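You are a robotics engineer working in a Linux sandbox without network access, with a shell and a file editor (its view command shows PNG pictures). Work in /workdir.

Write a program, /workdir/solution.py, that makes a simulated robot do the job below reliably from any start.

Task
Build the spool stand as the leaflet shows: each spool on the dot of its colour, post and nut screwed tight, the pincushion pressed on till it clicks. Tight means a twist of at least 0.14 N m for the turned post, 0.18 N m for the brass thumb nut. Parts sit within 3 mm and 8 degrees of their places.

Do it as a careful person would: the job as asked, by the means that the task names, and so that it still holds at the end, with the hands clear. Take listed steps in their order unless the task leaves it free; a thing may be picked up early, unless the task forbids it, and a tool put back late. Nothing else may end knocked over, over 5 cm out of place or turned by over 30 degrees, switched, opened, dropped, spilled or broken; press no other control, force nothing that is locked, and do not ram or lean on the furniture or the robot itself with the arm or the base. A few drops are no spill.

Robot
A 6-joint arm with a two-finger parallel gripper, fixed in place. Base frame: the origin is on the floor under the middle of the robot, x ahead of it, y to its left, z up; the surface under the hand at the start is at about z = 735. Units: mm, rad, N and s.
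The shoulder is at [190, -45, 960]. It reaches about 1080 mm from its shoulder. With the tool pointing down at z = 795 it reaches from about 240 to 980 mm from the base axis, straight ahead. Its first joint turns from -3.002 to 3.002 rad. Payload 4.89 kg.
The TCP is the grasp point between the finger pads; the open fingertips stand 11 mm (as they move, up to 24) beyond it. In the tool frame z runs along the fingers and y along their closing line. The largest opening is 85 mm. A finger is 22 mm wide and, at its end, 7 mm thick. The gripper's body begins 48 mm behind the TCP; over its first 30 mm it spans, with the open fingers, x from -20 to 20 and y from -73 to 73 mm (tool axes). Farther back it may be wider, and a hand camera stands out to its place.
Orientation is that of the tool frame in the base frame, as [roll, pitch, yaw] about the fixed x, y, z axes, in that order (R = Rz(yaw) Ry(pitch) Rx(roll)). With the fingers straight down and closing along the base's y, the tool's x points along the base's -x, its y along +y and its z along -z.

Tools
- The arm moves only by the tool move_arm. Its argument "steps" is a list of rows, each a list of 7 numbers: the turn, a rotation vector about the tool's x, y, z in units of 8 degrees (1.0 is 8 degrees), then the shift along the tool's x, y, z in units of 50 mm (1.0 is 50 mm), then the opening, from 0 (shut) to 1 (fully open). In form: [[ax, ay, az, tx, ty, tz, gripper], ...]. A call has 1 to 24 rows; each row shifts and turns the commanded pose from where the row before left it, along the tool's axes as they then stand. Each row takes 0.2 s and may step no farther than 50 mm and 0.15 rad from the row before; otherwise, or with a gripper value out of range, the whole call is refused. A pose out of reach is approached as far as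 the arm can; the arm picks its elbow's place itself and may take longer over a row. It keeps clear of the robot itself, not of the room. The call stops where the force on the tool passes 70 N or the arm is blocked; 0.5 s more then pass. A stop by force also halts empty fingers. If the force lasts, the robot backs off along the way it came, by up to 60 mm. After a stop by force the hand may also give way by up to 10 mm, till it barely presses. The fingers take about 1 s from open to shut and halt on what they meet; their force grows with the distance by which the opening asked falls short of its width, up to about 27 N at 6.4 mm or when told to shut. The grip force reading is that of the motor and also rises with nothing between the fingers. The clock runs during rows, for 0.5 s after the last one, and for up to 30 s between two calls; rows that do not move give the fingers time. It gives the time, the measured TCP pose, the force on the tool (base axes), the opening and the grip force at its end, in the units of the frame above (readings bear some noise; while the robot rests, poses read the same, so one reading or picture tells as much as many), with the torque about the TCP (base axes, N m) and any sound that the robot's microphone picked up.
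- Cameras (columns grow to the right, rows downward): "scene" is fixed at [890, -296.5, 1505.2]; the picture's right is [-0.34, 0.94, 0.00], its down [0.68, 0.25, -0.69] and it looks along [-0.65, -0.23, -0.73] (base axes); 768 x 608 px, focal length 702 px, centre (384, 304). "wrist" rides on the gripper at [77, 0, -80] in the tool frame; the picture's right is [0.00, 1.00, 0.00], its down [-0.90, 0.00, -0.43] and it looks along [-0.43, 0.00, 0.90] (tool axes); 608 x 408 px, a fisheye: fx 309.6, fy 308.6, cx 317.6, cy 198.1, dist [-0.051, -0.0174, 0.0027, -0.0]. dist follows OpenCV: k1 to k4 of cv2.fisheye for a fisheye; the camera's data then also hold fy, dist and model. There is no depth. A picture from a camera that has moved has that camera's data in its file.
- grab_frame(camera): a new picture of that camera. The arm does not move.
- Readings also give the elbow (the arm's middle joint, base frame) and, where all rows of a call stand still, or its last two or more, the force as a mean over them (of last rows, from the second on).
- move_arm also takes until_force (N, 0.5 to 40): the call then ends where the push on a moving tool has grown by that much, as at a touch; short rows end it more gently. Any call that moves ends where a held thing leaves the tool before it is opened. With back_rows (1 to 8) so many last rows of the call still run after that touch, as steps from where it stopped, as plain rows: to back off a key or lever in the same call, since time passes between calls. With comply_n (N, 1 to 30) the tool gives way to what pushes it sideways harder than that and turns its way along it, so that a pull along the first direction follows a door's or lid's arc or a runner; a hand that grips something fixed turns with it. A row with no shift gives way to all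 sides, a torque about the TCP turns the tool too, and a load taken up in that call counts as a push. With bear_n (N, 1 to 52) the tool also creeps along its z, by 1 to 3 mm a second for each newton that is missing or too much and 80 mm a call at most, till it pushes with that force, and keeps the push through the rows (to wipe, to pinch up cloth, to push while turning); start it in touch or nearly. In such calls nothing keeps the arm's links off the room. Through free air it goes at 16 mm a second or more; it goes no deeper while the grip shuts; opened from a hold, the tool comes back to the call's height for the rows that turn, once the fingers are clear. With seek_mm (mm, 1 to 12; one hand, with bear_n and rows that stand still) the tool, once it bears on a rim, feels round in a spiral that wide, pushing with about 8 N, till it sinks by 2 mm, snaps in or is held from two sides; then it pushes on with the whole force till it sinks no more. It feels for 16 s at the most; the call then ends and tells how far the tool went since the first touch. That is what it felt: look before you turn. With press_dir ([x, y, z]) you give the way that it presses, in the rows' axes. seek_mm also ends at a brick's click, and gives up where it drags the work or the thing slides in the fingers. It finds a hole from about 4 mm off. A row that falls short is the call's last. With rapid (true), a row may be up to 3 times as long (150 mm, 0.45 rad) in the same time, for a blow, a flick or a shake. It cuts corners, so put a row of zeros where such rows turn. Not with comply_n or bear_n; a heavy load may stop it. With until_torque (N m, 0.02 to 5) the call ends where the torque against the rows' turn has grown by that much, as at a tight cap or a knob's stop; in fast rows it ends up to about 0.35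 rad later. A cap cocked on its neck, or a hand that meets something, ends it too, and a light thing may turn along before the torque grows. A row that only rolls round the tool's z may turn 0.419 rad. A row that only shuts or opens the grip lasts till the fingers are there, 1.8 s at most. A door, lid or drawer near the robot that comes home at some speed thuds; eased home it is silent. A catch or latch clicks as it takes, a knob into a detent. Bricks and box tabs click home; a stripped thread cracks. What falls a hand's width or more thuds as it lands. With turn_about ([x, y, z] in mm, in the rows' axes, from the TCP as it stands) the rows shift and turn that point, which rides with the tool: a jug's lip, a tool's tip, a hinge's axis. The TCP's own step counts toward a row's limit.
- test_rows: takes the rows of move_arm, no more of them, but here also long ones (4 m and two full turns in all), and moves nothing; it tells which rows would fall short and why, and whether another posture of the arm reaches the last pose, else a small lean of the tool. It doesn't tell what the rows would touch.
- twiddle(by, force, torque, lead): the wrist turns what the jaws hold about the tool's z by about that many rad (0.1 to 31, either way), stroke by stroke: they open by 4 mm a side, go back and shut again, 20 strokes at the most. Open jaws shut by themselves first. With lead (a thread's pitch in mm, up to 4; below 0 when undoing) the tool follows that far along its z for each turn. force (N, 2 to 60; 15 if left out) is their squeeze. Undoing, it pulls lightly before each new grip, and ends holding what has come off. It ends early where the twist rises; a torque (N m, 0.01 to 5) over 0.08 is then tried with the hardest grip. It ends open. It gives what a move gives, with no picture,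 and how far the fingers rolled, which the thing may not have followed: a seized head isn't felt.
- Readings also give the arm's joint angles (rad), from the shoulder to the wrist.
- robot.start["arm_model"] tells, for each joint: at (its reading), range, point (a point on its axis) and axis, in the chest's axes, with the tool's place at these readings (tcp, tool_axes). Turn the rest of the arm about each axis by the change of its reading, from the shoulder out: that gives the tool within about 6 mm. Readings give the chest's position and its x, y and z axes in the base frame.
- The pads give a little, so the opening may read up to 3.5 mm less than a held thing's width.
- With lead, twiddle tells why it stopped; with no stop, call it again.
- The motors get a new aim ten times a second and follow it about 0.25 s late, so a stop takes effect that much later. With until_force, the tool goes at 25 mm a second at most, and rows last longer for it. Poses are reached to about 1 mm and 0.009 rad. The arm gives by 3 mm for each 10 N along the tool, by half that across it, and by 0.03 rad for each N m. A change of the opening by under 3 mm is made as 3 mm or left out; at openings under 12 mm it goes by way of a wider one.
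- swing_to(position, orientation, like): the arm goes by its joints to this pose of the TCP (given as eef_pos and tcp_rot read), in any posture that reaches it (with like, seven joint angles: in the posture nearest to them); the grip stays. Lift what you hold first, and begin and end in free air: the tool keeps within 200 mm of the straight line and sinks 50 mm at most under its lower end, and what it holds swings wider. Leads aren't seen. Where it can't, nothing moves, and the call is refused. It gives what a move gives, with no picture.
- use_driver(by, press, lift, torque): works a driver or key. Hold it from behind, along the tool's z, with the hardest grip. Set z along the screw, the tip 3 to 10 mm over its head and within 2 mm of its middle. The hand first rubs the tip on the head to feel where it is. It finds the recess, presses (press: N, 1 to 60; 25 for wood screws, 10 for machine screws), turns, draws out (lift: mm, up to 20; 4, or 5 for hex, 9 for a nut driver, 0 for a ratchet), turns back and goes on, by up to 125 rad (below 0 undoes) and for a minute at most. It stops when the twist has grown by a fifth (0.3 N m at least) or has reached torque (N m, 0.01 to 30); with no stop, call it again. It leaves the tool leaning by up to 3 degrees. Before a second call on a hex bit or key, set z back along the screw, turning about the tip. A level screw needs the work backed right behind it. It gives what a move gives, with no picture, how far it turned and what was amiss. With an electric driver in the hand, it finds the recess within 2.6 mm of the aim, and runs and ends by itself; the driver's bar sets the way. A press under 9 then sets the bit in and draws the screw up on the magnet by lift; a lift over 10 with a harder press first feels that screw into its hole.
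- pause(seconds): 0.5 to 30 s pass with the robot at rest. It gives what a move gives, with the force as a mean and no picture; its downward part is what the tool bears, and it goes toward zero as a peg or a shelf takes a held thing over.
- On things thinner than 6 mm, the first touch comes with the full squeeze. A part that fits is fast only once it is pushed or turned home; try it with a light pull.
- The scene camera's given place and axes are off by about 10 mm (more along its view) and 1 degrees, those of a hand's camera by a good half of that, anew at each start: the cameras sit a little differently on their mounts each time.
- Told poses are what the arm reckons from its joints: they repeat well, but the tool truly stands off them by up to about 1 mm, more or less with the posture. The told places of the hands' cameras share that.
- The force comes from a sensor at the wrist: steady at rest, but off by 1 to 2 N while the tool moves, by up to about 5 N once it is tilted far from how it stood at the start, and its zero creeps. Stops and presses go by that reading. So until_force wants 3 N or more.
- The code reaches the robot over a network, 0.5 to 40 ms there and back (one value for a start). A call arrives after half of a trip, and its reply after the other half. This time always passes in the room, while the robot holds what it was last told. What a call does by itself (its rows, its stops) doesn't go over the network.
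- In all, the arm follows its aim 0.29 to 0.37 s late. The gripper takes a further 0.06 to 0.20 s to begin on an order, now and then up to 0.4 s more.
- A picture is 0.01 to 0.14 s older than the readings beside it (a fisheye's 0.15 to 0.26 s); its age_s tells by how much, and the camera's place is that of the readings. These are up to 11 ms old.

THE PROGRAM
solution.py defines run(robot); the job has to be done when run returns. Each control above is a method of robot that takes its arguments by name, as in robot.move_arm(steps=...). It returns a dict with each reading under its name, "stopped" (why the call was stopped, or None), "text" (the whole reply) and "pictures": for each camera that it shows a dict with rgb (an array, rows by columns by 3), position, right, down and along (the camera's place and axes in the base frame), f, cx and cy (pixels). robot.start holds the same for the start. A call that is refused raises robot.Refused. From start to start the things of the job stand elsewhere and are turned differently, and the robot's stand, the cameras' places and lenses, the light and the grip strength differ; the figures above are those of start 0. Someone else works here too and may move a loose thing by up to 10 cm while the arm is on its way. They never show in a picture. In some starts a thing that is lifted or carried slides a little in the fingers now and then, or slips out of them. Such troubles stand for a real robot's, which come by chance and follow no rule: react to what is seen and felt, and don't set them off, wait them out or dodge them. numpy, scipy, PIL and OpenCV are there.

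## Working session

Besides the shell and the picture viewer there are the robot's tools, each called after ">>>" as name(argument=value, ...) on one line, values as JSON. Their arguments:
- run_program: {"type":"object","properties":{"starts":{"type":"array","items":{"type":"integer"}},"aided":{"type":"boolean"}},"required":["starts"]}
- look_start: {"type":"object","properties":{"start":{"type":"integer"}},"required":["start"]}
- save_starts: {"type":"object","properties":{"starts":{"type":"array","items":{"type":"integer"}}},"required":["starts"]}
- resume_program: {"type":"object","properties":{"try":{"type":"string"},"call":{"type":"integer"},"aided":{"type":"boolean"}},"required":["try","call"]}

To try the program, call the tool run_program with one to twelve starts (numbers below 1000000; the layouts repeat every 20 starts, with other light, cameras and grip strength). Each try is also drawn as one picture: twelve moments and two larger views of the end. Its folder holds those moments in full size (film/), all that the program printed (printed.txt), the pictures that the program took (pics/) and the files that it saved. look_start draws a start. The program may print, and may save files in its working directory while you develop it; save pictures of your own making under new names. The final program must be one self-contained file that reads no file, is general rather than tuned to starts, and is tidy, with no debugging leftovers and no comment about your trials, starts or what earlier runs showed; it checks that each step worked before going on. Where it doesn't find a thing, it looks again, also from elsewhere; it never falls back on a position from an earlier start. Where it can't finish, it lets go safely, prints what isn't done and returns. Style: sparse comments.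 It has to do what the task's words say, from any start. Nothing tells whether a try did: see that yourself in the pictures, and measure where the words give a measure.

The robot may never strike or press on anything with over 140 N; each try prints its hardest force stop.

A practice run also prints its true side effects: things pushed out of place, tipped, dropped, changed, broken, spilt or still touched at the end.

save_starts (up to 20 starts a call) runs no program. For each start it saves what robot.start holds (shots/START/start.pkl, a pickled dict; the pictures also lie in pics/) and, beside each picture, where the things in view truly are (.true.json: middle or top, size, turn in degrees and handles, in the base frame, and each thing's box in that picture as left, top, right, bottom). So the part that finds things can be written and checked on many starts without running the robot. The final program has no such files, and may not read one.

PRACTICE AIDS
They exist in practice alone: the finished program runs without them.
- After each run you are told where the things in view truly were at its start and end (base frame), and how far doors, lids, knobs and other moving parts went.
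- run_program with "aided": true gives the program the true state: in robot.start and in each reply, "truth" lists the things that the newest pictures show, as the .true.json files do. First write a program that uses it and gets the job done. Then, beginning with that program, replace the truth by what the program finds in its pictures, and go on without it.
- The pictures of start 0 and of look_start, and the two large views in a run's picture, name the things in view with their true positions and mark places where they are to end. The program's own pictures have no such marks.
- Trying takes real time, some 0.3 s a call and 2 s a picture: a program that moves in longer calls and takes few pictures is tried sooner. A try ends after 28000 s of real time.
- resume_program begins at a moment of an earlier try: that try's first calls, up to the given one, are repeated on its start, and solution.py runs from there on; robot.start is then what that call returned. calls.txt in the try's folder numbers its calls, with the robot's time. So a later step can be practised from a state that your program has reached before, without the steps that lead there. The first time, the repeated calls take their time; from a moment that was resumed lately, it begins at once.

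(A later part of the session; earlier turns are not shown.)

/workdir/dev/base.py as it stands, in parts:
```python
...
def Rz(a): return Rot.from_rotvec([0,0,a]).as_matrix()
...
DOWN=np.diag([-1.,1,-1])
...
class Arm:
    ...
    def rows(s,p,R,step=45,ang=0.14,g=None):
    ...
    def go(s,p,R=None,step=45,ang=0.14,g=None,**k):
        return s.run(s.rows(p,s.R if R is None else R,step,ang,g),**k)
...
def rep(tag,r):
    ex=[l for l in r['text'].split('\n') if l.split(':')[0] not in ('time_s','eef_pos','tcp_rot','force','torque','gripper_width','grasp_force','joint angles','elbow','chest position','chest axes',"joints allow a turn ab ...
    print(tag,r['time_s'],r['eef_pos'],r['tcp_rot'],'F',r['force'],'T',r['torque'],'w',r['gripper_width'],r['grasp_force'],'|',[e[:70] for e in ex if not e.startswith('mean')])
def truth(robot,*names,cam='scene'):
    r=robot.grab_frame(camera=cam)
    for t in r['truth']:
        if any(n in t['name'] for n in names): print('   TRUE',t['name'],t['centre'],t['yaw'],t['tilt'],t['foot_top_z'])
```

```bash
cd /workdir; cut -c1-250 runs/015_start1/printed.txt | grep -v '^stopped' | head -32
```

```text
down 351.5 [449.8, -585.7, 908.6] [3.138, -0.001, 2.138] F [-0.4, -0.1, 1.0] T [0.04, -0.04, 0.0] w 42.4 0.0 | []
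   TRUE upper tier [450.0, -585.0, 857.0] -108.0 0 [844.0, 869.0]
   TRUE brass thumb nut [450.0, -585.0, 899.0] 11.0 0 [876.0, 922.0]
tw 419.4 [450.2, -585.4, 907.3] [3.135, 0.012, -0.653] F [0.2, 0.7, 0.5] T [-0.08, 0.04, -0.01] w 41.2 0.1 | ['fingers rolled: 18.5', 'strokes: 7']
   TRUE upper tier [449.0, -585.0, 857.0] -108.0 0 [844.0, 869.0]
   TRUE turned post [450.0, -585.0, 820.0] 125.0 0 [759.0, 880.0]
   TRUE brass thumb nut [450.0, -585.0, 895.0] 31.0 0 [872.0, 918.0]
   TRUE stand foot [450.0, -585.0, 763.0] 180.0 0 [735.0, 791.0]
tw 485.4 [450.2, -585.1, 904.8] [3.133, 0.01, -0.649] F [-0.7, 0.5, -0.1] T [-0.05, -0.07, -0.03] w 41.2 0.1 | ['fingers rolled: 15.708', 'strokes: 6']
   TRUE upper tier [450.0, -585.0, 857.0] -108.0 0 [844.0, 869.0]
   TRUE turned post [450.0, -585.0, 820.0] 125.0 0 [759.0, 880.0]
   TRUE brass thumb nut [450.0, -585.0, 892.0] -148.0 0 [869.0, 915.0]
   TRUE stand foot [450.0, -585.0, 763.0] 180.0 0 [735.0, 791.0]
tw 519.4 [450.1, -584.9, 904.4] [-3.129, -0.005, 2.103] F [-0.2, 0.2, 0.1] T [-0.02, -0.01, -0.01] w 41.2 0.1 | ['fingers rolled: 3.176', 'strokes: 4', 'stopped: the twist at the wrist rose to the torque asked for']
   TRUE upper tier [450.0, -585.0, 857.0] -98.0 0 [844.0, 869.0]
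   TRUE turned post [450.0, -585.0, 820.0] 135.0 0 [759.0, 880.0]
   TRUE brass thumb nut [450.0, -585.0, 891.0] 12.0 0 [868.0, 914.0]
   TRUE stand foot [450.0, -585.0, 763.0] 180.0 0 [735.0, 791.0]
shut 521.7 [449.9, -585.0, 904.5] [-3.138, -0.002, 2.14] F [-0.6, 0.3, 0.6] T [-0.03, -0.04, -0.03] w 27.6 32.8 | []
0 2.091 [0.0, -0.04, 0.13] [-0.4, 0.2, 0.0] [] None []
1 2.044 [0.04, -0.08, 0.15] [-0.6, -0.1, 1.2] [] None []
   TRUE upper tier [450.0, -585.0, 857.0] -103.0 0 [844.0, 869.0]
   TRUE turned post [450.0, -585.0, 820.0] 130.0 0 [759.0, 880.0]
   TRUE brass thumb nut [450.0, -585.0, 891.0] 7.0 0 [868.0, 914.0]
   TRUE stand foot [450.0, -585.0, 763.0] 180.0 0 [735.0, 791.0]
2 1.992 [-0.02, -0.02, 0.15] [-0.2, 0.3, 0.0] [] None []
3 1.943 [0.05, -0.02, 0.18] [-0.5, 0.1, -0.1] [] None []
   TRUE upper tier [450.0, -585.0, 857.0] -108.0 0 [844.0, 869.0]
   TRUE turned post [450.0, -585.0, 820.0] 125.0 0 [759.0, 880.0]
   TRUE brass thumb nut [450.0, -585.0, 891.0] 2.0 0 [868.0, 914.0]
   TRUE stand foot [450.0, -585.0, 763.0] 180.0 0 [735.0, 791.0]
4 1.887 [0.04, -0.09, 0.18] [-0.5, 0.4, 0.1] [] None []
```

```bash
cd /workdir; tail -1 runs/015_start1/calls.txt; cat dev/base.py > solution.py; cat >> solution.py <<'E'
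def run(robot):
    a=Arm(robot);a.g=34/85
    F=np.array([450.2,-585.5,758.8])
    yaw0=np.arctan2(-a.R[1,0],-a.R[0,0])
    if yaw0>2: yaw0-=2*np.pi
    def turn(p,yaw):
        nonlocal yaw0
        a.run(a.rows((a.p+p)/2,Rz((yaw+yaw0)/2)@DOWN)+a.rows(p,Rz(yaw)@DOWN));yaw0=yaw
    ty=np.radians(-112-90)
    for n,s,k,py,h in (('bobbin',(474,-440),1,-1.5,26),('thimble',(93,-489),2,-1.5,30),('bobbin',(709,-446),3,-1,26)):
        an=ty-k*2*np.pi/5
        pin=F+45*np.array([np.cos(an),np.sin(an),0]);pin[2]=852.6
        yaw=np.clip((an-np.pi+4.2)%(2*np.pi)-4.2,-4.1,1.75)
        s=np.array([s[0]+.45,s[1]-.6,735])
        a.go([*a.p[:2],970],g=34/85)
        turn(np.r_[s[:2],970],py)
        a.go(s+[0,0,60]);robot.pause(seconds=.5);truth(robot,n,cam='wrist')
        a.go(s+[0,0,h],step=10)
        rep(n+' shut',a.go(a.p,g=0))
        robot.grab_frame(camera='wrist')
        rep('lift',a.go([*a.p[:2],970]))
        turn(np.r_[pin[:2],970],yaw)
        a.go(pin+[0,0,h+22]);robot.pause(seconds=.5);print('pin',pin)
        truth(robot,n,cam='wrist')
        rep('down',a.go(pin+[0,0,h-1],step=2,until_force=4))
        rep('open',a.go(a.p,g=30/85))
        a.go(a.p+[0,0,60]);robot.pause(seconds=.5)
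        truth(robot,n,'tier',cam='wrist')
    a.go([*a.p[:2],990],g=62/85)
    s=np.array([167.4,-480.5,735])
    turn(np.r_[s[:2],990],-2.5)
    a.go(s+[0,0,75]);robot.pause(seconds=.5);truth(robot,'cush',cam='wrist')
    a.go(s+[0,0,24],step=10)
    rep('shut',a.go(a.p,g=0))
    robot.grab_frame(camera='wrist')
    rep('lift',a.go([*a.p[:2],970]))
    turn(np.r_[F[:2],970],-1.5)
    a.go([*F[:2],914+24+5]);robot.pause(seconds=.5);truth(robot,'cush','nut',cam='wrist')
    rep('touch',a.go([*F[:2],903+24],step=1,until_force=4))
    truth(robot,'cush',cam='wrist')
    for i in range(12):
        rep('press',a.go(a.p-[0,0,1.5]))
        if a.last['force'][2]>50 or 'click' in a.last['text']: break
    truth(robot,'cush',cam='wrist')
    rep('up',a.go(a.p+[0,0,a.last['force'][2]*.3]))
    rep('open',a.go(a.p,g=62/85))
    a.go(a.p+[0,0,60]);robot.pause(seconds=.5)
    truth(robot,'cush','tier','nut',cam='wrist')
    truth(robot,'cush','tier','nut')
E
```

```text
197 539.1 s grab_frame
```

>>> resume_program(try="015_start1", call=197, aided=true)

```text
start 1: the program ran to its end; ended at 642 s after 88 calls; force stops 0; side effects: spoolstand bobbin on the floor; picture: runs/016_start1/film.png
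truly, at the start (base frame, mm): red wooden spool middle [657.0, -514.0, 755.0], turned 163.0 degrees; orange wooden spool middle [366.0, -426.0, 755.0], turned 84.0 degrees; yellow wooden spool middle [593.0, -501.0, 755.0], turned 124.0 degrees; green wooden spool middle [618.0, -589.0, 755.0], turned -82.0 degrees; blue wooden spool middle [586.0, -415.0, 755.0], turned -157.0 degrees; purple wooden spool middle [705.0, -590.0, 755.0], turned -29.0 degrees; upper tier middle [194.0, -614.0, 747.0], turned -100.0 degrees; wound steel bobbin middle [474.0, -440.0, 741.0], turned -165.0 degrees; wound steel bobbin middle [709.0, -446.0, 741.0], turned -95.0 degrees; wound steel bobbin middle [416.0, -446.0, 741.0], turned 115.0 degrees; wound steel bobbin middle [518.0, -723.0, 741.0], turned 135.0 degrees; china thimble middle [93.0, -489.0, 747.0], turned -140.0 degrees; turned post middle [294.0, -449.0, 750.0], turned 120.0 degrees; brass thumb nut middle [331.0, -729.0, 749.0], turned 125.0 degrees; pincushion top middle [167.0, -480.0, 754.0], turned -73.0 degrees; stand foot middle [450.0, -585.0, 763.0], turned 180.0 degrees
truly, at the end (base frame, mm): red wooden spool middle [450.0, -530.0, 779.0], turned 161.0 degrees; orange wooden spool middle [403.0, -558.0, 779.0], turned -163.0 degrees; green wooden spool middle [449.0, -641.0, 779.0], turned 90.0 degrees; blue wooden spool middle [497.0, -614.0, 779.0], turned 78.0 degrees; purple wooden spool middle [497.0, -558.0, 779.0], turned -94.0 degrees; upper tier middle [450.0, -585.0, 857.0], turned -112.0 degrees; wound steel bobbin middle [331.0, -43.0, 6.0], turned 76.0 degrees; wound steel bobbin middle [629.0, -711.0, 745.0], turned 24.0 degrees; wound steel bobbin middle [416.0, -446.0, 741.0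], turned 115.0 degrees; wound steel bobbin middle [518.0, -723.0, 741.0], turned 135.0 degrees; china thimble middle [493.0, -575.0, 864.0], turned 139.0 degrees; turned post middle [450.0, -585.0, 820.0], turned 120.0 degrees; brass thumb nut middle [450.0, -585.0, 891.0], turned -6.0 degrees; pincushion top middle [450.0, -585.0, 924.0], turned -15.0 degrees; stand foot middle [450.0, -585.0, 763.0], turned 180.0 degrees; spool stand leaflet middle [501.0, -879.0, 868.0], turned -177.0 degrees
t [450.0, -585.0, 891.0] -6.0 0 [868.0, 914.0]
   TRUE pincushion top [451.0, -586.0, 938.0] -15.0 0 [918.0, 958.0]
stopped []
touch 627.2 [450.3, -584.9, 929.3] [-3.138, 0.003, 1.643] F [-1.1, 0.8, 0.7] T [-0.05, -0.12, -0.01] w 46.8 32.5 | ['stopped in row 16: the force on the tool changed by as much as was ask']
   TRUE pincushion top [450.0, -585.0, 925.0] -15.0 0 [905.0, 944.0]
press 628.0 [450.3, -584.9, 929.2] [-3.138, 0.003, 1.643] F [-0.9, 0.9, 2.5] T [-0.05, -0.1, 0.0] w 46.8 32.3 | []
press 628.9 [450.3, -585.0, 929.1] [-3.14, 0.003, 1.643] F [-1.4, 1.2, 6.7] T [0.0, -0.13, -0.01] w 46.8 32.4 | []
press 629.7 [450.3, -585.1, 929.1] [-3.14, 0.003, 1.643] F [-1.5, 1.7, 8.7] T [0.01, -0.11, 0.0] w 46.8 32.5 | []
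press 630.5 [450.3, -585.1, 929.0] [-3.14, 0.005, 1.643] F [-1.7, 2.3, 12.6] T [0.08, -0.06, -0.02] w 46.8 32.5 | []
press 631.4 [450.2, -585.2, 929.0] [-3.14, 0.005, 1.643] F [-1.8, 3.0, 14.8] T [0.03, -0.05, 0.0] w 46.8 32.5 | []
press 632.2 [450.2, -585.2, 928.9] [-3.14, 0.007, 1.642] F [-2.1, 3.6, 18.7] T [0.06, -0.07, -0.01] w 46.8 32.0 | []
press 633.0 [450.0, -585.0, 928.1] [-3.14, 0.006, 1.643] F [-2.9, 4.5, 19.6] T [0.16, -0.12, -0.02] w 46.8 32.6 | ['heard: snap']
press 633.9 [450.2, -584.9, 928.1] [-3.14, 0.006, 1.643] F [-4.8, 3.8, 23.3] T [0.16, -0.09, -0.02] w 46.8 32.4 | []
press 634.7 [450.1, -584.9, 928.1] [-3.142, 0.006, 1.643] F [-3.1, 4.3, 25.2] T [0.16, -0.13, -0.02] w 46.8 32.3 | []
press 635.5 [450.0, -585.1, 928.0] [-3.142, 0.006, 1.643] F [-3.3, 5.5, 29.2] T [0.07, -0.07, -0.02] w 46.8 32.3 | []
press 636.4 [450.2, -585.0, 928.0] [-3.14, 0.006, 1.643] F [-5.6, 5.6, 30.8] T [0.1, -0.04, -0.03] w 46.8 31.8 | []
press 637.2 [450.0, -585.1, 927.9] [3.141, 0.007, 1.641] F [-3.5, 6.6, 34.7] T [0.07, 0.01, -0.07] w 46.8 33.3 | []
   TRUE pincushion top [450.0, -586.0, 924.0] -15.0 0 [904.0, 943.0]
up 638.1 [450.0, -585.1, 928.0] [-3.14, 0.007, 1.641] F [-2.2, 2.5, 12.8] T [-0.13, -0.09, -0.07] w 46.8 32.1 | []
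open 639.7 [450.0, -585.0, 927.9] [-3.14, 0.007, 1.641] F [-0.4, 0.2, 0.7] T [0.01, -0.04, -0.01] w 62.4 0.0 | []
   TRUE upper tier [450.0, -585.0, 857.0] -112.0 0 [844.0, 869.0]
   TRUE brass thumb nut [450.0, -585.0, 891.0] -6.0 0 [868.0, 914.0]
   TRUE pincushion top [450.0, -585.0, 924.0] -15.0 0 [904.0, 943.0]
   TRUE upper tier [450.0, -585.0, 857.0] -112.0 0 [844.0, 869.0]
   TRUE brass thumb nut [450.0, -585.0, 891.0] -6.0 0 [868.0, 914.0]
   TRUE pincushion top [450.0, -585.0, 924.0] -15.0 0 [904.0, 943.0]
```

```bash
cd /workdir; cut -c1-220 runs/016_start1/printed.txt | grep -v '^stopped' | grep -v 'bobbin.*741' | head -40
```

```text
bobbin shut 547.5 [474.4, -441.7, 761.3] [-3.14, -0.003, 1.641] F [0.0, 0.2, 0.3] T [-0.02, 0.0, -0.01] w 20.0 32.8 | []
lift 549.1 [474.1, -441.4, 970.7] [-3.14, -0.003, 1.641] F [-0.5, 0.3, 0.0] T [-0.04, -0.06, -0.03] w 20.0 32.7 | []
pin [ 453.33904132 -540.60961774  852.6       ]
   TRUE wound steel bobbin [454.0, -539.0, 880.0] -173.0 0 [874.0, 886.0]
down 555.1 [453.7, -540.8, 895.6] [-3.142, -0.002, 1.499] F [-0.5, -0.4, 0.8] T [0.06, -0.03, -0.01] w 20.0 32.6 | ['stopped in row 5: the force on the tool changed by as much as was aske']
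open 556.1 [453.7, -540.8, 895.6] [-3.142, -0.002, 1.499] F [-0.4, -0.3, 0.5] T [0.04, -0.02, 0.0] w 30.0 0.0 | ['heard: thud']
   TRUE upper tier [450.0, -585.0, 857.0] -112.0 0 [844.0, 869.0]
   TRUE wound steel bobbin [331.0, -43.0, 6.0] 76.0 0 [0.0, 12.0]
   TRUE china thimble [93.0, -489.0, 747.0] -140.0 0 [735.0, 758.0]
thimble shut 567.4 [92.8, -488.9, 764.6] [3.14, -0.002, 1.644] F [-0.5, 0.0, 0.5] T [0.02, -0.04, 0.0] w 18.0 32.9 | []
lift 569.3 [93.2, -489.0, 969.8] [3.14, -0.002, 1.644] F [-0.4, 0.0, 0.0] T [0.03, -0.03, -0.02] w 18.0 33.0 | []
pin [ 493.86330768 -574.6135147   852.6       ]
   TRUE china thimble [493.0, -575.0, 887.0] 139.0 0 [875.0, 899.0]
down 578.7 [492.9, -574.6, 881.8] [3.138, 0.002, 0.248] F [-0.2, 0.1, 0.1] T [0.0, 0.0, 0.0] w 18.0 32.9 | []
open 580.0 [492.9, -574.6, 881.8] [3.138, 0.002, 0.239] F [-0.4, 0.3, 0.2] T [-0.03, -0.02, 0.0] w 30.0 0.1 | []
   TRUE upper tier [450.0, -585.0, 857.0] -112.0 0 [844.0, 869.0]
   TRUE china thimble [493.0, -575.0, 864.0] 138.0 0 [852.0, 876.0]
   TRUE wound steel bobbin [331.0, -43.0, 6.0] 76.0 0 [0.0, 12.0]
bobbin shut 592.3 [708.7, -447.6, 760.4] [3.14, 0.004, 2.14] F [-0.6, 0.0, 1.1] T [-0.01, -0.05, 0.0] w 19.6 32.4 | []
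lift 594.0 [708.5, -447.3, 970.3] [3.14, 0.002, 2.14] F [-0.9, 0.0, -0.3] T [0.02, -0.1, -0.03] w 19.6 33.1 | []
pin [ 474.04636689 -623.66216433  852.6       ]
   TRUE wound steel bobbin [331.0, -43.0, 6.0] 76.0 0 [0.0, 12.0]
   TRUE wound steel bobbin [473.0, -624.0, 881.0] 88.0 0 [875.0, 887.0]
down 603.2 [473.0, -624.4, 894.7] [3.141, -0.002, -0.96] F [-0.7, -0.3, 0.1] T [0.05, -0.07, -0.01] w 19.6 32.6 | ['stopped in row 5: the force on the tool changed by as much as was aske']
open 604.4 [473.0, -624.4, 894.7] [3.141, -0.002, -0.96] F [-0.7, -0.1, 0.2] T [0.03, -0.08, 0.0] w 29.6 0.0 | ['heard: thud']
   TRUE upper tier [450.0, -585.0, 857.0] -112.0 0 [844.0, 869.0]
   TRUE wound steel bobbin [331.0, -43.0, 6.0] 76.0 0 [0.0, 12.0]
   TRUE wound steel bobbin [629.0, -711.0, 745.0] 24.0 90 [732.0, 758.0]
   TRUE pincushion top [167.0, -480.0, 754.0] -73.0 0 [735.0, 774.0]
shut 617.2 [167.5, -479.6, 759.0] [-3.138, 0.002, 0.642] F [-1.2, 0.0, 0.3] T [0.02, -0.17, -0.01] w 46.8 32.4 | []
lift 618.9 [167.5, -479.6, 970.3] [-3.138, 0.002, 0.642] F [-0.9, 0.7, -1.0] T [-0.09, -0.1, -0.03] w 46.8 32.4 | []
   TRUE brass thumb nut [450.0, -585.0, 891.0] -6.0 0 [868.0, 914.0]
   TRUE pincushion top [451.0, -586.0, 938.0] -15.0 0 [918.0, 958.0]
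touch 627.2 [450.3, -584.9, 929.3] [-3.138, 0.003, 1.643] F [-1.1, 0.8, 0.7] T [-0.05, -0.12, -0.01] w 46.8 32.5 | ['stopped in row 16: the force on the tool changed by as much as was ask']
   TRUE pincushion top [450.0, -585.0, 925.0] -15.0 0 [905.0, 944.0]
press 628.0 [450.3, -584.9, 929.2] [-3.138, 0.003, 1.643] F [-0.9, 0.9, 2.5] T [-0.05, -0.1, 0.0] w 46.8 32.3 | []
press 628.9 [450.3, -585.0, 929.1] [-3.14, 0.003, 1.643] F [-1.4, 1.2, 6.7] T [0.0, -0.13, -0.01] w 46.8 32.4 | []
press 629.7 [450.3, -585.1, 929.1] [-3.14, 0.003, 1.643] F [-1.5, 1.7, 8.7] T [0.01, -0.11, 0.0] w 46.8 32.5 | []
press 630.5 [450.3, -585.1, 929.0] [-3.14, 0.005, 1.643] F [-1.7, 2.3, 12.6] T [0.08, -0.06, -0.02] w 46.8 32.5 | []
press 631.4 [450.2, -585.2, 929.0] [-3.14, 0.005, 1.643] F [-1.8, 3.0, 14.8] T [0.03, -0.05, 0.0] w 46.8 32.5 | []
```

```bash
cd /workdir; ls; ls dev runs; cat dev/base.py
```

```text
dev
pics
runs
shots
solution.py
start0
dev:
a.png
b.png
base.py
cal.py
leaf.png
m0.png
m1.png
m2.png
m3.png
m4.png
m7.npy
meas.py
mont.py
parts.png
vis0.py

runs:
002_start1
003_start0
004_start0
005_start1
006_start1
007_start1
008_start1
009_start1
010_start1
011_start1
012_start1
013_start1
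014_start1
015_start1
016_start1
import numpy as np, cv2, pickle, time
from scipy.spatial.transform import Rotation as Rot
def rotm(rpy): return Rot.from_euler('xyz',rpy).as_matrix()
def rpy(R): return Rot.from_matrix(R).as_euler('xyz').tolist()
def Rz(a): return Rot.from_rotvec([0,0,a]).as_matrix()
def Ry(a): return Rot.from_rotvec([0,a,0]).as_matrix()
def Rx(a): return Rot.from_rotvec([a,0,0]).as_matrix()
DOWN=np.diag([-1.,1,-1])
U=np.radians(8)
class Arm:
    def __init__(s,robot):
        s.r=robot; s.last=robot.start; s.sync(); s.g=1.0
    def sync(s):
        s.p=np.array(s.last['eef_pos'],float); s.R=rotm(s.last['tcp_rot'])
    def rows(s,p,R,step=45,ang=0.14,g=None):
        if g is not None: s.g=g
        p=np.array(p,float)
        rv=Rot.from_matrix(s.R.T@R).as_rotvec()
        n=int(max(1,np.ceil(np.linalg.norm(p-s.p)/step),np.ceil(np.linalg.norm(rv)/ang)))
        out=[];Rc=s.R
        for i in range(n):
            out.append([*(rv/n/U),*(Rc.T@(p-s.p)/n/50),s.g])
            Rc=Rc@Rot.from_rotvec(rv/n).as_matrix()
        s.p=p;s.R=R
        return [[float(v) for v in r] for r in out]
    def run(s,rows,**k):
        for i in range(0,len(rows),24):
            s.last=s.r.move_arm(steps=rows[i:i+24],**k)
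            if s.last['stopped'] or 'out of reach' in s.last['text']:
                print('stopped',[l for l in s.last['text'].split('\n') if 'reach' in l]); s.sync(); break
        return s.last
    def go(s,p,R=None,step=45,ang=0.14,g=None,**k):
        return s.run(s.rows(p,s.R if R is None else R,step,ang,g),**k)
    def cam_at(s,target,R,dist):
        along=R@np.array([-0.43,0,0.903])
        return np.array(target)-dist*along-R@np.array([77,0,-80.])
class Kin:
    def __init__(s,start):
        m=start['arm_model'];A=np.array(start['chest axes']).T;c=np.array(start['chest position'])
        use=[i for i,r in enumerate(m['range']) if r[1]>r[0]];s.use=use
        s.at=np.array(m['at'])[use];s.lim=np.array(m['range'])[use]
        s.pt=np.array(m['point'])[use]@A.T+c;s.ax=np.array(m['axis'])[use]@A.T
        s.tcp=A@m['tcp']+c;s.R=A@np.array(m['tool_axes']).T
    def fk(s,q):
        R=np.eye(3);t=np.zeros(3);P=[];X=[]
        for p,a,d in zip(s.pt,s.ax,q-s.at):
            P.append(R@p+t);X.append(R@a)
            Q=cv2.Rodrigues(a*d)[0];t=t+R@(p-Q@p);R=R@Q
        return R@s.tcp+t,R@s.R,np.array(P),np.array(X)
    def ik(s,p,R,q):
        for _ in range(30):
            p0,R0,P,X=s.fk(q)
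            e=np.r_[p-p0,200*cv2.Rodrigues(R@R0.T)[0].ravel()]
            if e@e<1: return q
            J=np.c_[np.cross(X,p0-P),200*X].T
            d=np.linalg.solve(J.T@J+25*np.eye(6),J.T@e)
            q=q+d*min(1,.4/np.abs(d).max())
def tilted(az,tilt,side):
    """tool leaning with its body toward azimuth az; side +1: camera on the upper side"""
    R=Rz(az)@Ry(tilt)@DOWN
    return R if side>0 else R@Rz(np.pi)
def rep(tag,r):
    ex=[l for l in r['text'].split('\n') if l.split(':')[0] not in ('time_s','eef_pos','tcp_rot','force','torque','gripper_width','grasp_force','joint angles','elbow','chest position','chest axes',"joints allow a turn about the tool's z of")]
    print(tag,r['time_s'],r['eef_pos'],r['tcp_rot'],'F',r['force'],'T',r['torque'],'w',r['gripper_width'],r['grasp_force'],'|',[e[:70] for e in ex if not e.startswith('mean')])
def truth(robot,*names,cam='scene'):
    r=robot.grab_frame(camera=cam)
    for t in r['truth']:
        if any(n in t['name'] for n in names): print('   TRUE',t['name'],t['centre'],t['yaw'],t['tilt'],t['foot_top_z'])
```

```bash
cd /workdir; cat dev/vis0.py; cat dev/cal.py; cat solution.py | tail -120
```

```text
import numpy as np,cv2,pickle
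from scipy.spatial.transform import Rotation as Rot
from scipy.optimize import least_squares
from scipy.ndimage import map_coordinates
class View:
    def __init__(s,c):
        s.c=c; s.rgb=c['rgb']; s.p0=np.array(c['position'],float)
        s.R0=Rot.from_matrix(np.array([c['right'],c['down'],c['along']]).T).as_matrix()
        s.mount(np.zeros(6))
        s.img=cv2.GaussianBlur(s.rgb.astype(np.float32),(0,0),0.7)
    def mount(s,m):
        s.p=s.p0+s.R0@m[:3]; s.R=s.R0@Rot.from_rotvec(m[3:6]).as_matrix()
        s.k=1+(m[6] if len(m)>6 else 0)
    def px(s,P):
        c=s.c;q=(np.asarray(P,float)-s.p)@s.R
        r=np.hypot(q[...,0],q[...,1])+1e-9
        th=np.arctan2(r,q[...,2]);k=c['dist']
        d=th*(1+k[0]*th**2+k[1]*th**4+k[2]*th**6)/r*s.k
        return np.stack([c['cx']+c['f']*d*q[...,0],c['cy']+c['fy']*d*q[...,1]],-1)
    def ray(s,uv):
        c=s.c;uv=np.asarray(uv,float)
        x=(uv[...,0]-c['cx'])/c['f']/s.k;y=(uv[...,1]-c['cy'])/c['fy']/s.k
        d=np.hypot(x,y)+1e-9;th=d.copy();k=c['dist']
        for _ in range(12): th=d/(1+k[0]*th**2+k[1]*th**4+k[2]*th**6)
        return np.stack([np.sin(th)*x/d,np.sin(th)*y/d,np.cos(th)],-1)@s.R.T
    def sample(s,uv):
        return np.stack([map_coordinates(s.img[...,i],[uv[...,1],uv[...,0]],order=1,mode='nearest') for i in range(3)],-1)
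    def warp(s,o,ex,ey,w,h,res):
        x,y=np.meshgrid((np.arange(w)-w/2)*res,(np.arange(h)-h/2)*res)
        uv=s.px(np.array(o)+x[...,None]*np.array(ex)+y[...,None]*np.array(ey)).astype(np.float32)
        return cv2.remap(s.rgb,uv[...,0],uv[...,1],cv2.INTER_CUBIC)
import sys;sys.path.insert(0,'dev')
from vis0 import *
log=pickle.load(open('runs/007_start1/log.pkl','rb'))
V=[View(l[1]) for l in log if l[0]=='foot']
t=np.linspace(0,2*np.pi,40,endpoint=False)
def model(x):
    a=x[3]+np.pi/2+np.arange(6)*np.pi/3
    C=np.stack([x[0]+x[4]*np.cos(a),x[1]+x[4]*np.sin(a),x[2]+0*a],-1)
    n=np.stack([np.cos(t),np.sin(t),0*t],-1)
    return (C[:,None]+x[5]*n).reshape(-1,3),np.tile(np.stack([-np.sin(t),np.cos(t),0*t],-1),(6,1))
def run(useidx,free):
  x=np.r_[450,-585,755,0,55,20,np.zeros(7)]
  for w in (14,12,8,5,3,3):
    obs=[]
    for v in [V[i] for i in useidx]:
        v.mount(x[6:]);P,T=model(x);uv=v.px(P);tg=v.px(P+.1*T)-uv;tg/=np.linalg.norm(tg,axis=1)[:,None];n=np.c_[tg[:,1],-tg[:,0]]
        s=np.arange(-w,w+.1,.5)
        I=v.sample(uv[:,None]+s[None,:,None]*n[:,None])
        if w>4: I=255*I/I.sum(-1,keepdims=True)
        g=np.linalg.norm(I[:,2:]-I[:,:-2],axis=-1);i=g[:,1:-1].argmax(1)+1;r=np.arange(len(i))
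        a,b,c=g[r,i-1],g[r,i],g[r,i+1];off=s[i+1]+.5*np.clip(.5*(a-c)/(a-2*b+c-1e-9),-1,1)
        obs.append((v,uv+off[:,None]*n,n))
    fr=[i for i in free if w<6 or i not in(4,5,12)] if w<13 else [0,1,3,6,7,9,10,11]
    def res(y):
        z=x.copy();z[fr]=y;P,_=model(z);o=[]
        for v,e,n in obs:
            v.mount(z[6:]);o.append(((v.px(P)-e)*n).sum(1))
        return np.concatenate(o)
    r=least_squares(res,x[fr],loss='cauchy',f_scale=max(.3,w/6),x_scale='jac');x[fr]=r.x
  print(useidx,np.round(x[:9],2),np.round(x[9:],4),np.round(np.median(np.abs(r.fun.reshape(len(obs),-1)),1),2))
  return x
np.set_printoptions(suppress=True,linewidth=200)
x=run(range(11),[0,1,2,3,6,7,8,9,10,11])
run(range(11),[0,1,2,3,6,7,8,9,10,11,12]);run(range(9),[0,1,2,3,6,7,8,9,10,11,12]);run(range(9),[0,1,2,3,6,7,8,9,10,11])
np.save('dev/m7.npy',x[6:12])
ims=[]
for v in V:
    v.mount(x[6:]);im=v.warp(x[:3],[1,0,0],[0,-1,0],440,440,.4)[:,:,::-1].copy()
    for p in model(x)[0]: cv2.circle(im,(int(round((p[0]-x[0])/.4+220)),int(round(-(p[1]-x[1])/.4+220))),1,(255,255,255),-1)
    ims.append(im)
cv2.imwrite('dev/a.png',np.vstack([np.hstack(ims[:3]),np.hstack(ims[7:10])]))
import numpy as np, cv2, pickle, time
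from scipy.spatial.transform import Rotation as Rot
def rotm(rpy): return Rot.from_euler('xyz',rpy).as_matrix()
def rpy(R): return Rot.from_matrix(R).as_euler('xyz').tolist()
def Rz(a): return Rot.from_rotvec([0,0,a]).as_matrix()
def Ry(a): return Rot.from_rotvec([0,a,0]).as_matrix()
def Rx(a): return Rot.from_rotvec([a,0,0]).as_matrix()
DOWN=np.diag([-1.,1,-1])
U=np.radians(8)
class Arm:
    def __init__(s,robot):
        s.r=robot; s.last=robot.start; s.sync(); s.g=1.0
    def sync(s):
        s.p=np.array(s.last['eef_pos'],float); s.R=rotm(s.last['tcp_rot'])
    def rows(s,p,R,step=45,ang=0.14,g=None):
        if g is not None: s.g=g
        p=np.array(p,float)
        rv=Rot.from_matrix(s.R.T@R).as_rotvec()
        n=int(max(1,np.ceil(np.linalg.norm(p-s.p)/step),np.ceil(np.linalg.norm(rv)/ang)))
        out=[];Rc=s.R
        for i in range(n):
            out.append([*(rv/n/U),*(Rc.T@(p-s.p)/n/50),s.g])
            Rc=Rc@Rot.from_rotvec(rv/n).as_matrix()
        s.p=p;s.R=R
        return [[float(v) for v in r] for r in out]
    def run(s,rows,**k):
        for i in range(0,len(rows),24):
            s.last=s.r.move_arm(steps=rows[i:i+24],**k)
            if s.last['stopped'] or 'out of reach' in s.last['text']:
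                print('stopped',[l for l in s.last['text'].split('\n') if 'reach' in l]); s.sync(); break
        return s.last
    def go(s,p,R=None,step=45,ang=0.14,g=None,**k):
        return s.run(s.rows(p,s.R if R is None else R,step,ang,g),**k)
    def cam_at(s,target,R,dist):
        along=R@np.array([-0.43,0,0.903])
        return np.array(target)-dist*along-R@np.array([77,0,-80.])
class Kin:
    def __init__(s,start):
        m=start['arm_model'];A=np.array(start['chest axes']).T;c=np.array(start['chest position'])
        use=[i for i,r in enumerate(m['range']) if r[1]>r[0]];s.use=use
        s.at=np.array(m['at'])[use];s.lim=np.array(m['range'])[use]
        s.pt=np.array(m['point'])[use]@A.T+c;s.ax=np.array(m['axis'])[use]@A.T
        s.tcp=A@m['tcp']+c;s.R=A@np.array(m['tool_axes']).T
    def fk(s,q):
        R=np.eye(3);t=np.zeros(3);P=[];X=[]
        for p,a,d in zip(s.pt,s.ax,q-s.at):
            P.append(R@p+t);X.append(R@a)
            Q=cv2.Rodrigues(a*d)[0];t=t+R@(p-Q@p);R=R@Q
        return R@s.tcp+t,R@s.R,np.array(P),np.array(X)
    def ik(s,p,R,q):
        for _ in range(30):
            p0,R0,P,X=s.fk(q)
            e=np.r_[p-p0,200*cv2.Rodrigues(R@R0.T)[0].ravel()]
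            if e@e<1: return q
            J=np.c_[np.cross(X,p0-P),200*X].T
            d=np.linalg.solve(J.T@J+25*np.eye(6),J.T@e)
            q=q+d*min(1,.4/np.abs(d).max())
def tilted(az,tilt,side):
    """tool leaning with its body toward azimuth az; side +1: camera on the upper side"""
    R=Rz(az)@Ry(tilt)@DOWN
    return R if side>0 else R@Rz(np.pi)
def rep(tag,r):
    ex=[l for l in r['text'].split('\n') if l.split(':')[0] not in ('time_s','eef_pos','tcp_rot','force','torque','gripper_width','grasp_force','joint angles','elbow','chest position','chest axes',"joints allow a turn about the tool's z of")]
    print(tag,r['time_s'],r['eef_pos'],r['tcp_rot'],'F',r['force'],'T',r['torque'],'w',r['gripper_width'],r['grasp_force'],'|',[e[:70] for e in ex if not e.startswith('mean')])
def truth(robot,*names,cam='scene'):
    r=robot.grab_frame(camera=cam)
    for t in r['truth']:
        if any(n in t['name'] for n in names): print('   TRUE',t['name'],t['centre'],t['yaw'],t['tilt'],t['foot_top_z'])
def run(robot):
    a=Arm(robot);a.g=34/85
    F=np.array([450.2,-585.5,758.8])
    yaw0=np.arctan2(-a.R[1,0],-a.R[0,0])
    if yaw0>2: yaw0-=2*np.pi
    def turn(p,yaw):
        nonlocal yaw0
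        a.run(a.rows((a.p+p)/2,Rz((yaw+yaw0)/2)@DOWN)+a.rows(p,Rz(yaw)@DOWN));yaw0=yaw
    ty=np.radians(-112-90)
    for n,s,k,py,h in (('bobbin',(474,-440),1,-1.5,26),('thimble',(93,-489),2,-1.5,30),('bobbin',(709,-446),3,-1,26)):
        an=ty-k*2*np.pi/5
        pin=F+45*np.array([np.cos(an),np.sin(an),0]);pin[2]=852.6
        yaw=np.clip((an-np.pi+4.2)%(2*np.pi)-4.2,-4.1,1.75)
        s=np.array([s[0]+.45,s[1]-.6,735])
        a.go([*a.p[:2],970],g=34/85)
        turn(np.r_[s[:2],970],py)
        a.go(s+[0,0,60]);robot.pause(seconds=.5);truth(robot,n,cam='wrist')
        a.go(s+[0,0,h],step=10)
        rep(n+' shut',a.go(a.p,g=0))
        robot.grab_frame(camera='wrist')
        rep('lift',a.go([*a.p[:2],970]))
        turn(np.r_[pin[:2],970],yaw)
        a.go(pin+[0,0,h+22]);robot.pause(seconds=.5);print('pin',pin)
        truth(robot,n,cam='wrist')
        rep('down',a.go(pin+[0,0,h-1],step=2,until_force=4))
        rep('open',a.go(a.p,g=30/85))
        a.go(a.p+[0,0,60]);robot.pause(seconds=.5)
        truth(robot,n,'tier',cam='wrist')
    a.go([*a.p[:2],990],g=62/85)
    s=np.array([167.4,-480.5,735])
    turn(np.r_[s[:2],990],-2.5)
    a.go(s+[0,0,75]);robot.pause(seconds=.5);truth(robot,'cush',cam='wrist')
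    a.go(s+[0,0,24],step=10)
    rep('shut',a.go(a.p,g=0))
    robot.grab_frame(camera='wrist')
    rep('lift',a.go([*a.p[:2],970]))
    turn(np.r_[F[:2],970],-1.5)
    a.go([*F[:2],914+24+5]);robot.pause(seconds=.5);truth(robot,'cush','nut',cam='wrist')
    rep('touch',a.go([*F[:2],903+24],step=1,until_force=4))
    truth(robot,'cush',cam='wrist')
    for i in range(12):
        rep('press',a.go(a.p-[0,0,1.5]))
        if a.last['force'][2]>50 or 'click' in a.last['text']: break
    truth(robot,'cush',cam='wrist')
    rep('up',a.go(a.p+[0,0,a.last['force'][2]*.3]))
    rep('open',a.go(a.p,g=62/85))
    a.go(a.p+[0,0,60]);robot.pause(seconds=.5)
    truth(robot,'cush','tier','nut',cam='wrist')
    truth(robot,'cush','tier','nut')
```

View /workdir/start0/pics/000_scene.png

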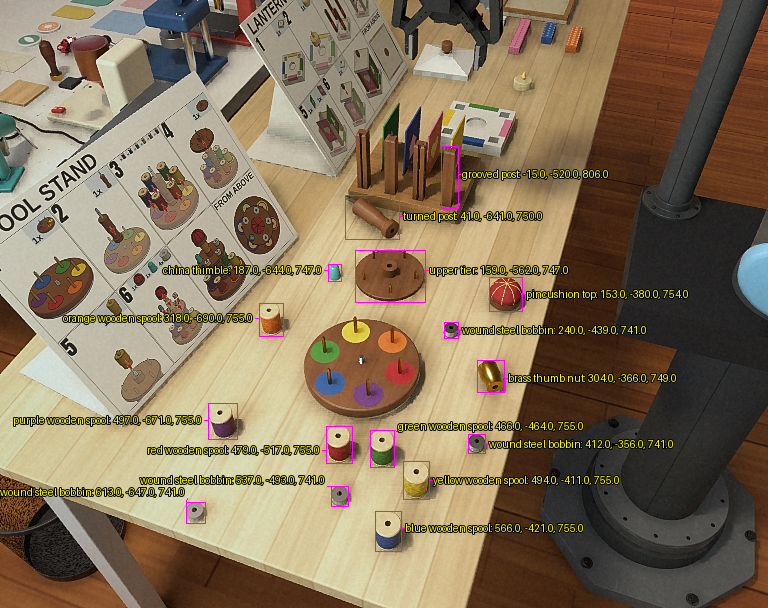

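View /workdir/start0/pics/000_wrist.png

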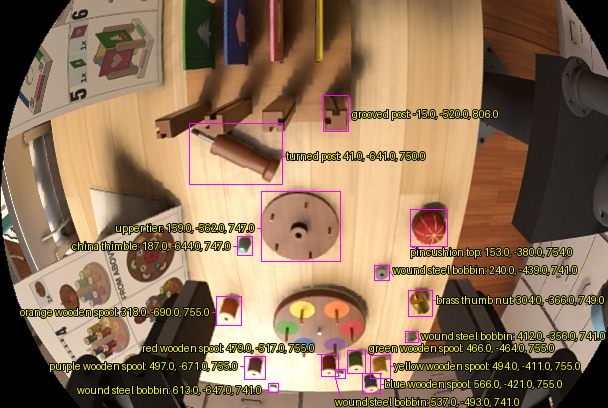

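```bash
cd /workdir; ls shots/0 shots/0/pics; cat shots/0/pics/*scene.true.json | head -c 6000; ls runs/016_start1 runs/016_start1/pics runs/007_start1/pics
```

```text
shots/0:
pics
start.pkl

shots/0/pics:
000_scene.json
000_scene.png
000_scene.true.json
000_wrist.json
000_wrist.png
000_wrist.true.json
{"time_s": 0.0, "things": [{"name": "red wooden spool", "centre": [479.0, -517.0, 755.0], "size": [30.0, 29.0, 40.0], "yaw": 24.0, "tilt": 0, "foot_top_z": [735.0, 775.0], "box": [326, 426, 352, 463]}, {"name": "orange wooden spool", "centre": [318.0, -690.0, 755.0], "size": [30.0, 29.0, 40.0], "yaw": 39.0, "tilt": 0, "foot_top_z": [735.0, 775.0], "box": [259, 303, 283, 336]}, {"name": "yellow wooden spool", "centre": [494.0, -411.0, 755.0], "size": [30.0, 29.0, 40.0], "yaw": 90.0, "tilt": 0, "foot_top_z": [735.0, 775.0], "box": [403, 461, 429, 499]}, {"name": "green wooden spool", "centre": [466.0, -464.0, 755.0], "size": [30.0, 29.0, 40.0], "yaw": 6.0, "tilt": 0, "foot_top_z": [735.0, 775.0], "box": [370, 430, 394, 467]}, {"name": "blue wooden spool", "centre": [566.0, -421.0, 755.0], "size": [30.0, 29.0, 40.0], "yaw": 162.0, "tilt": 0, "foot_top_z": [735.0, 775.0], "box": [375, 511, 401, 551]}, {"name": "purple wooden spool", "centre": [497.0, -671.0, 755.0], "size": [30.0, 29.0, 40.0], "yaw": 86.0, "tilt": 0, "foot_top_z": [735.0, 775.0], "box": [208, 403, 237, 439]}, {"name": "upper tier", "centre": [159.0, -562.0, 747.0], "size": [110.0, 110.0, 25.0], "yaw": -177.0, "tilt": 0, "foot_top_z": [735.0, 760.0], "box": [355, 250, 425, 302]}, {"name": "wound steel bobbin", "centre": [613.0, -647.0, 741.0], "size": [21.0, 20.0, 12.0], "yaw": 156.0, "tilt": 0, "foot_top_z": [735.0, 747.0], "box": [186, 502, 205, 523]}, {"name": "wound steel bobbin", "centre": [412.0, -356.0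, 741.0], "size": [21.0, 20.0, 12.0], "yaw": -22.0, "tilt": 0, "foot_top_z": [735.0, 747.0], "box": [468, 434, 485, 453]}, {"name": "wound steel bobbin", "centre": [240.0, -439.0, 741.0], "size": [21.0, 20.0, 12.0], "yaw": -104.0, "tilt": 0, "foot_top_z": [735.0, 747.0], "box": [444, 322, 458, 338]}, {"name": "wound steel bobbin", "centre": [537.0, -493.0, 741.0], "size": [21.0, 20.0, 12.0], "yaw": 101.0, "tilt": 0, "foot_top_z": [735.0, 747.0], "box": [331, 486, 348, 506]}, {"name": "china thimble", "centre": [187.0, -644.0, 747.0], "size": [18.0, 18.0, 24.0], "yaw": 92.0, "tilt": 0, "foot_top_z": [735.0, 758.0], "box": [328, 264, 341, 281]}, {"name": "turned post", "centre": [41.0, -641.0, 750.0], "size": [32.0, 30.0, 121.0], "yaw": -29.0, "tilt": 90, "foot_top_z": [735.0, 765.0], "box": [345, 195, 399, 239]}, {"name": "brass thumb nut", "centre": [304.0, -366.0, 749.0], "size": [28.0, 28.0, 46.0], "yaw": 32.0, "tilt": 90, "foot_top_z": [735.0, 763.0], "box": [477, 360, 504, 392]}, {"name": "pincushion top", "centre": [153.0, -380.0, 754.0], "size": [48.0, 48.0, 39.0], "yaw": -91.0, "tilt": 0, "foot_top_z": [735.0, 774.0], "box": [489, 277, 522, 311]}, {"name": "grooved post", "centre": [-15.0, -520.0, 806.0], "size": [18.0, 18.0, 126.0], "yaw": 180.0, "tilt": 0, "foot_top_z": [743.0, 869.0], "box": [441, 146, 458, 208]}]}runs/007_start1/pics:
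000_scene.json
000_scene.png
000_wrist.json
000_wrist.png
008_wrist.json
008_wrist.png
015_wrist.json
015_wrist.png
022_wrist.json
022_wrist.png
029_wrist.json
029_wrist.png
036_wrist.json
036_wrist.png
043_wrist.json
043_wrist.png
050_wrist.json
050_wrist.png
057_wrist.json
057_wrist.png
064_wrist.json
064_wrist.png
071_wrist.json
071_wrist.png
079_wrist.json
079_wrist.png
086_wrist.json
086_wrist.png
093_wrist.json
093_wrist.png
100_wrist.json
100_wrist.png
108_wrist.json
108_wrist.png
115_wrist.json
115_wrist.png
122_wrist.json
122_wrist.png
129_wrist.json
129_wrist.png
136_wrist.json
136_wrist.png
143_wrist.json
143_wrist.png
150_wrist.json
150_wrist.png
157_wrist.json
157_wrist.png
164_wrist.json
164_wrist.png
170_wrist.json
170_wrist.png
177_wrist.json
177_wrist.png
184_wrist.json
184_wrist.png
190_wrist.json
190_wrist.png
197_wrist.json
197_wrist.png
204_wrist.json
204_wrist.png
210_wrist.json
210_wrist.png
217_wrist.json
217_wrist.png
224_wrist.json
224_wrist.png
230_wrist.json
230_wrist.png
237_wrist.json
237_wrist.png
243_wrist.json
243_wrist.png

runs/016_start1:
calls.txt
film
film.png
pics
printed.txt
solution.py

runs/016_start1/pics:
229_scene.json
229_scene.png
234_wrist.json
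234_wrist.png
237_wrist.json
237_wrist.png
242_wrist.json
242_wrist.png
247_wrist.json
247_wrist.png
252_wrist.json
252_wrist.png
255_wrist.json
255_wrist.png
261_wrist.json
261_wrist.png
266_wrist.json
266_wrist.png
271_wrist.json
271_wrist.png
274_wrist.json
274_wrist.png
280_wrist.json
280_wrist.png
285_wrist.json
285_wrist.png
290_wrist.json
290_wrist.png
293_wrist.json
293_wrist.png
298_wrist.json
298_wrist.png
300_wrist.json
300_wrist.png
314_wrist.json
314_wrist.png
319_wrist.json
319_wrist.png
320_scene.json
320_scene.png
```

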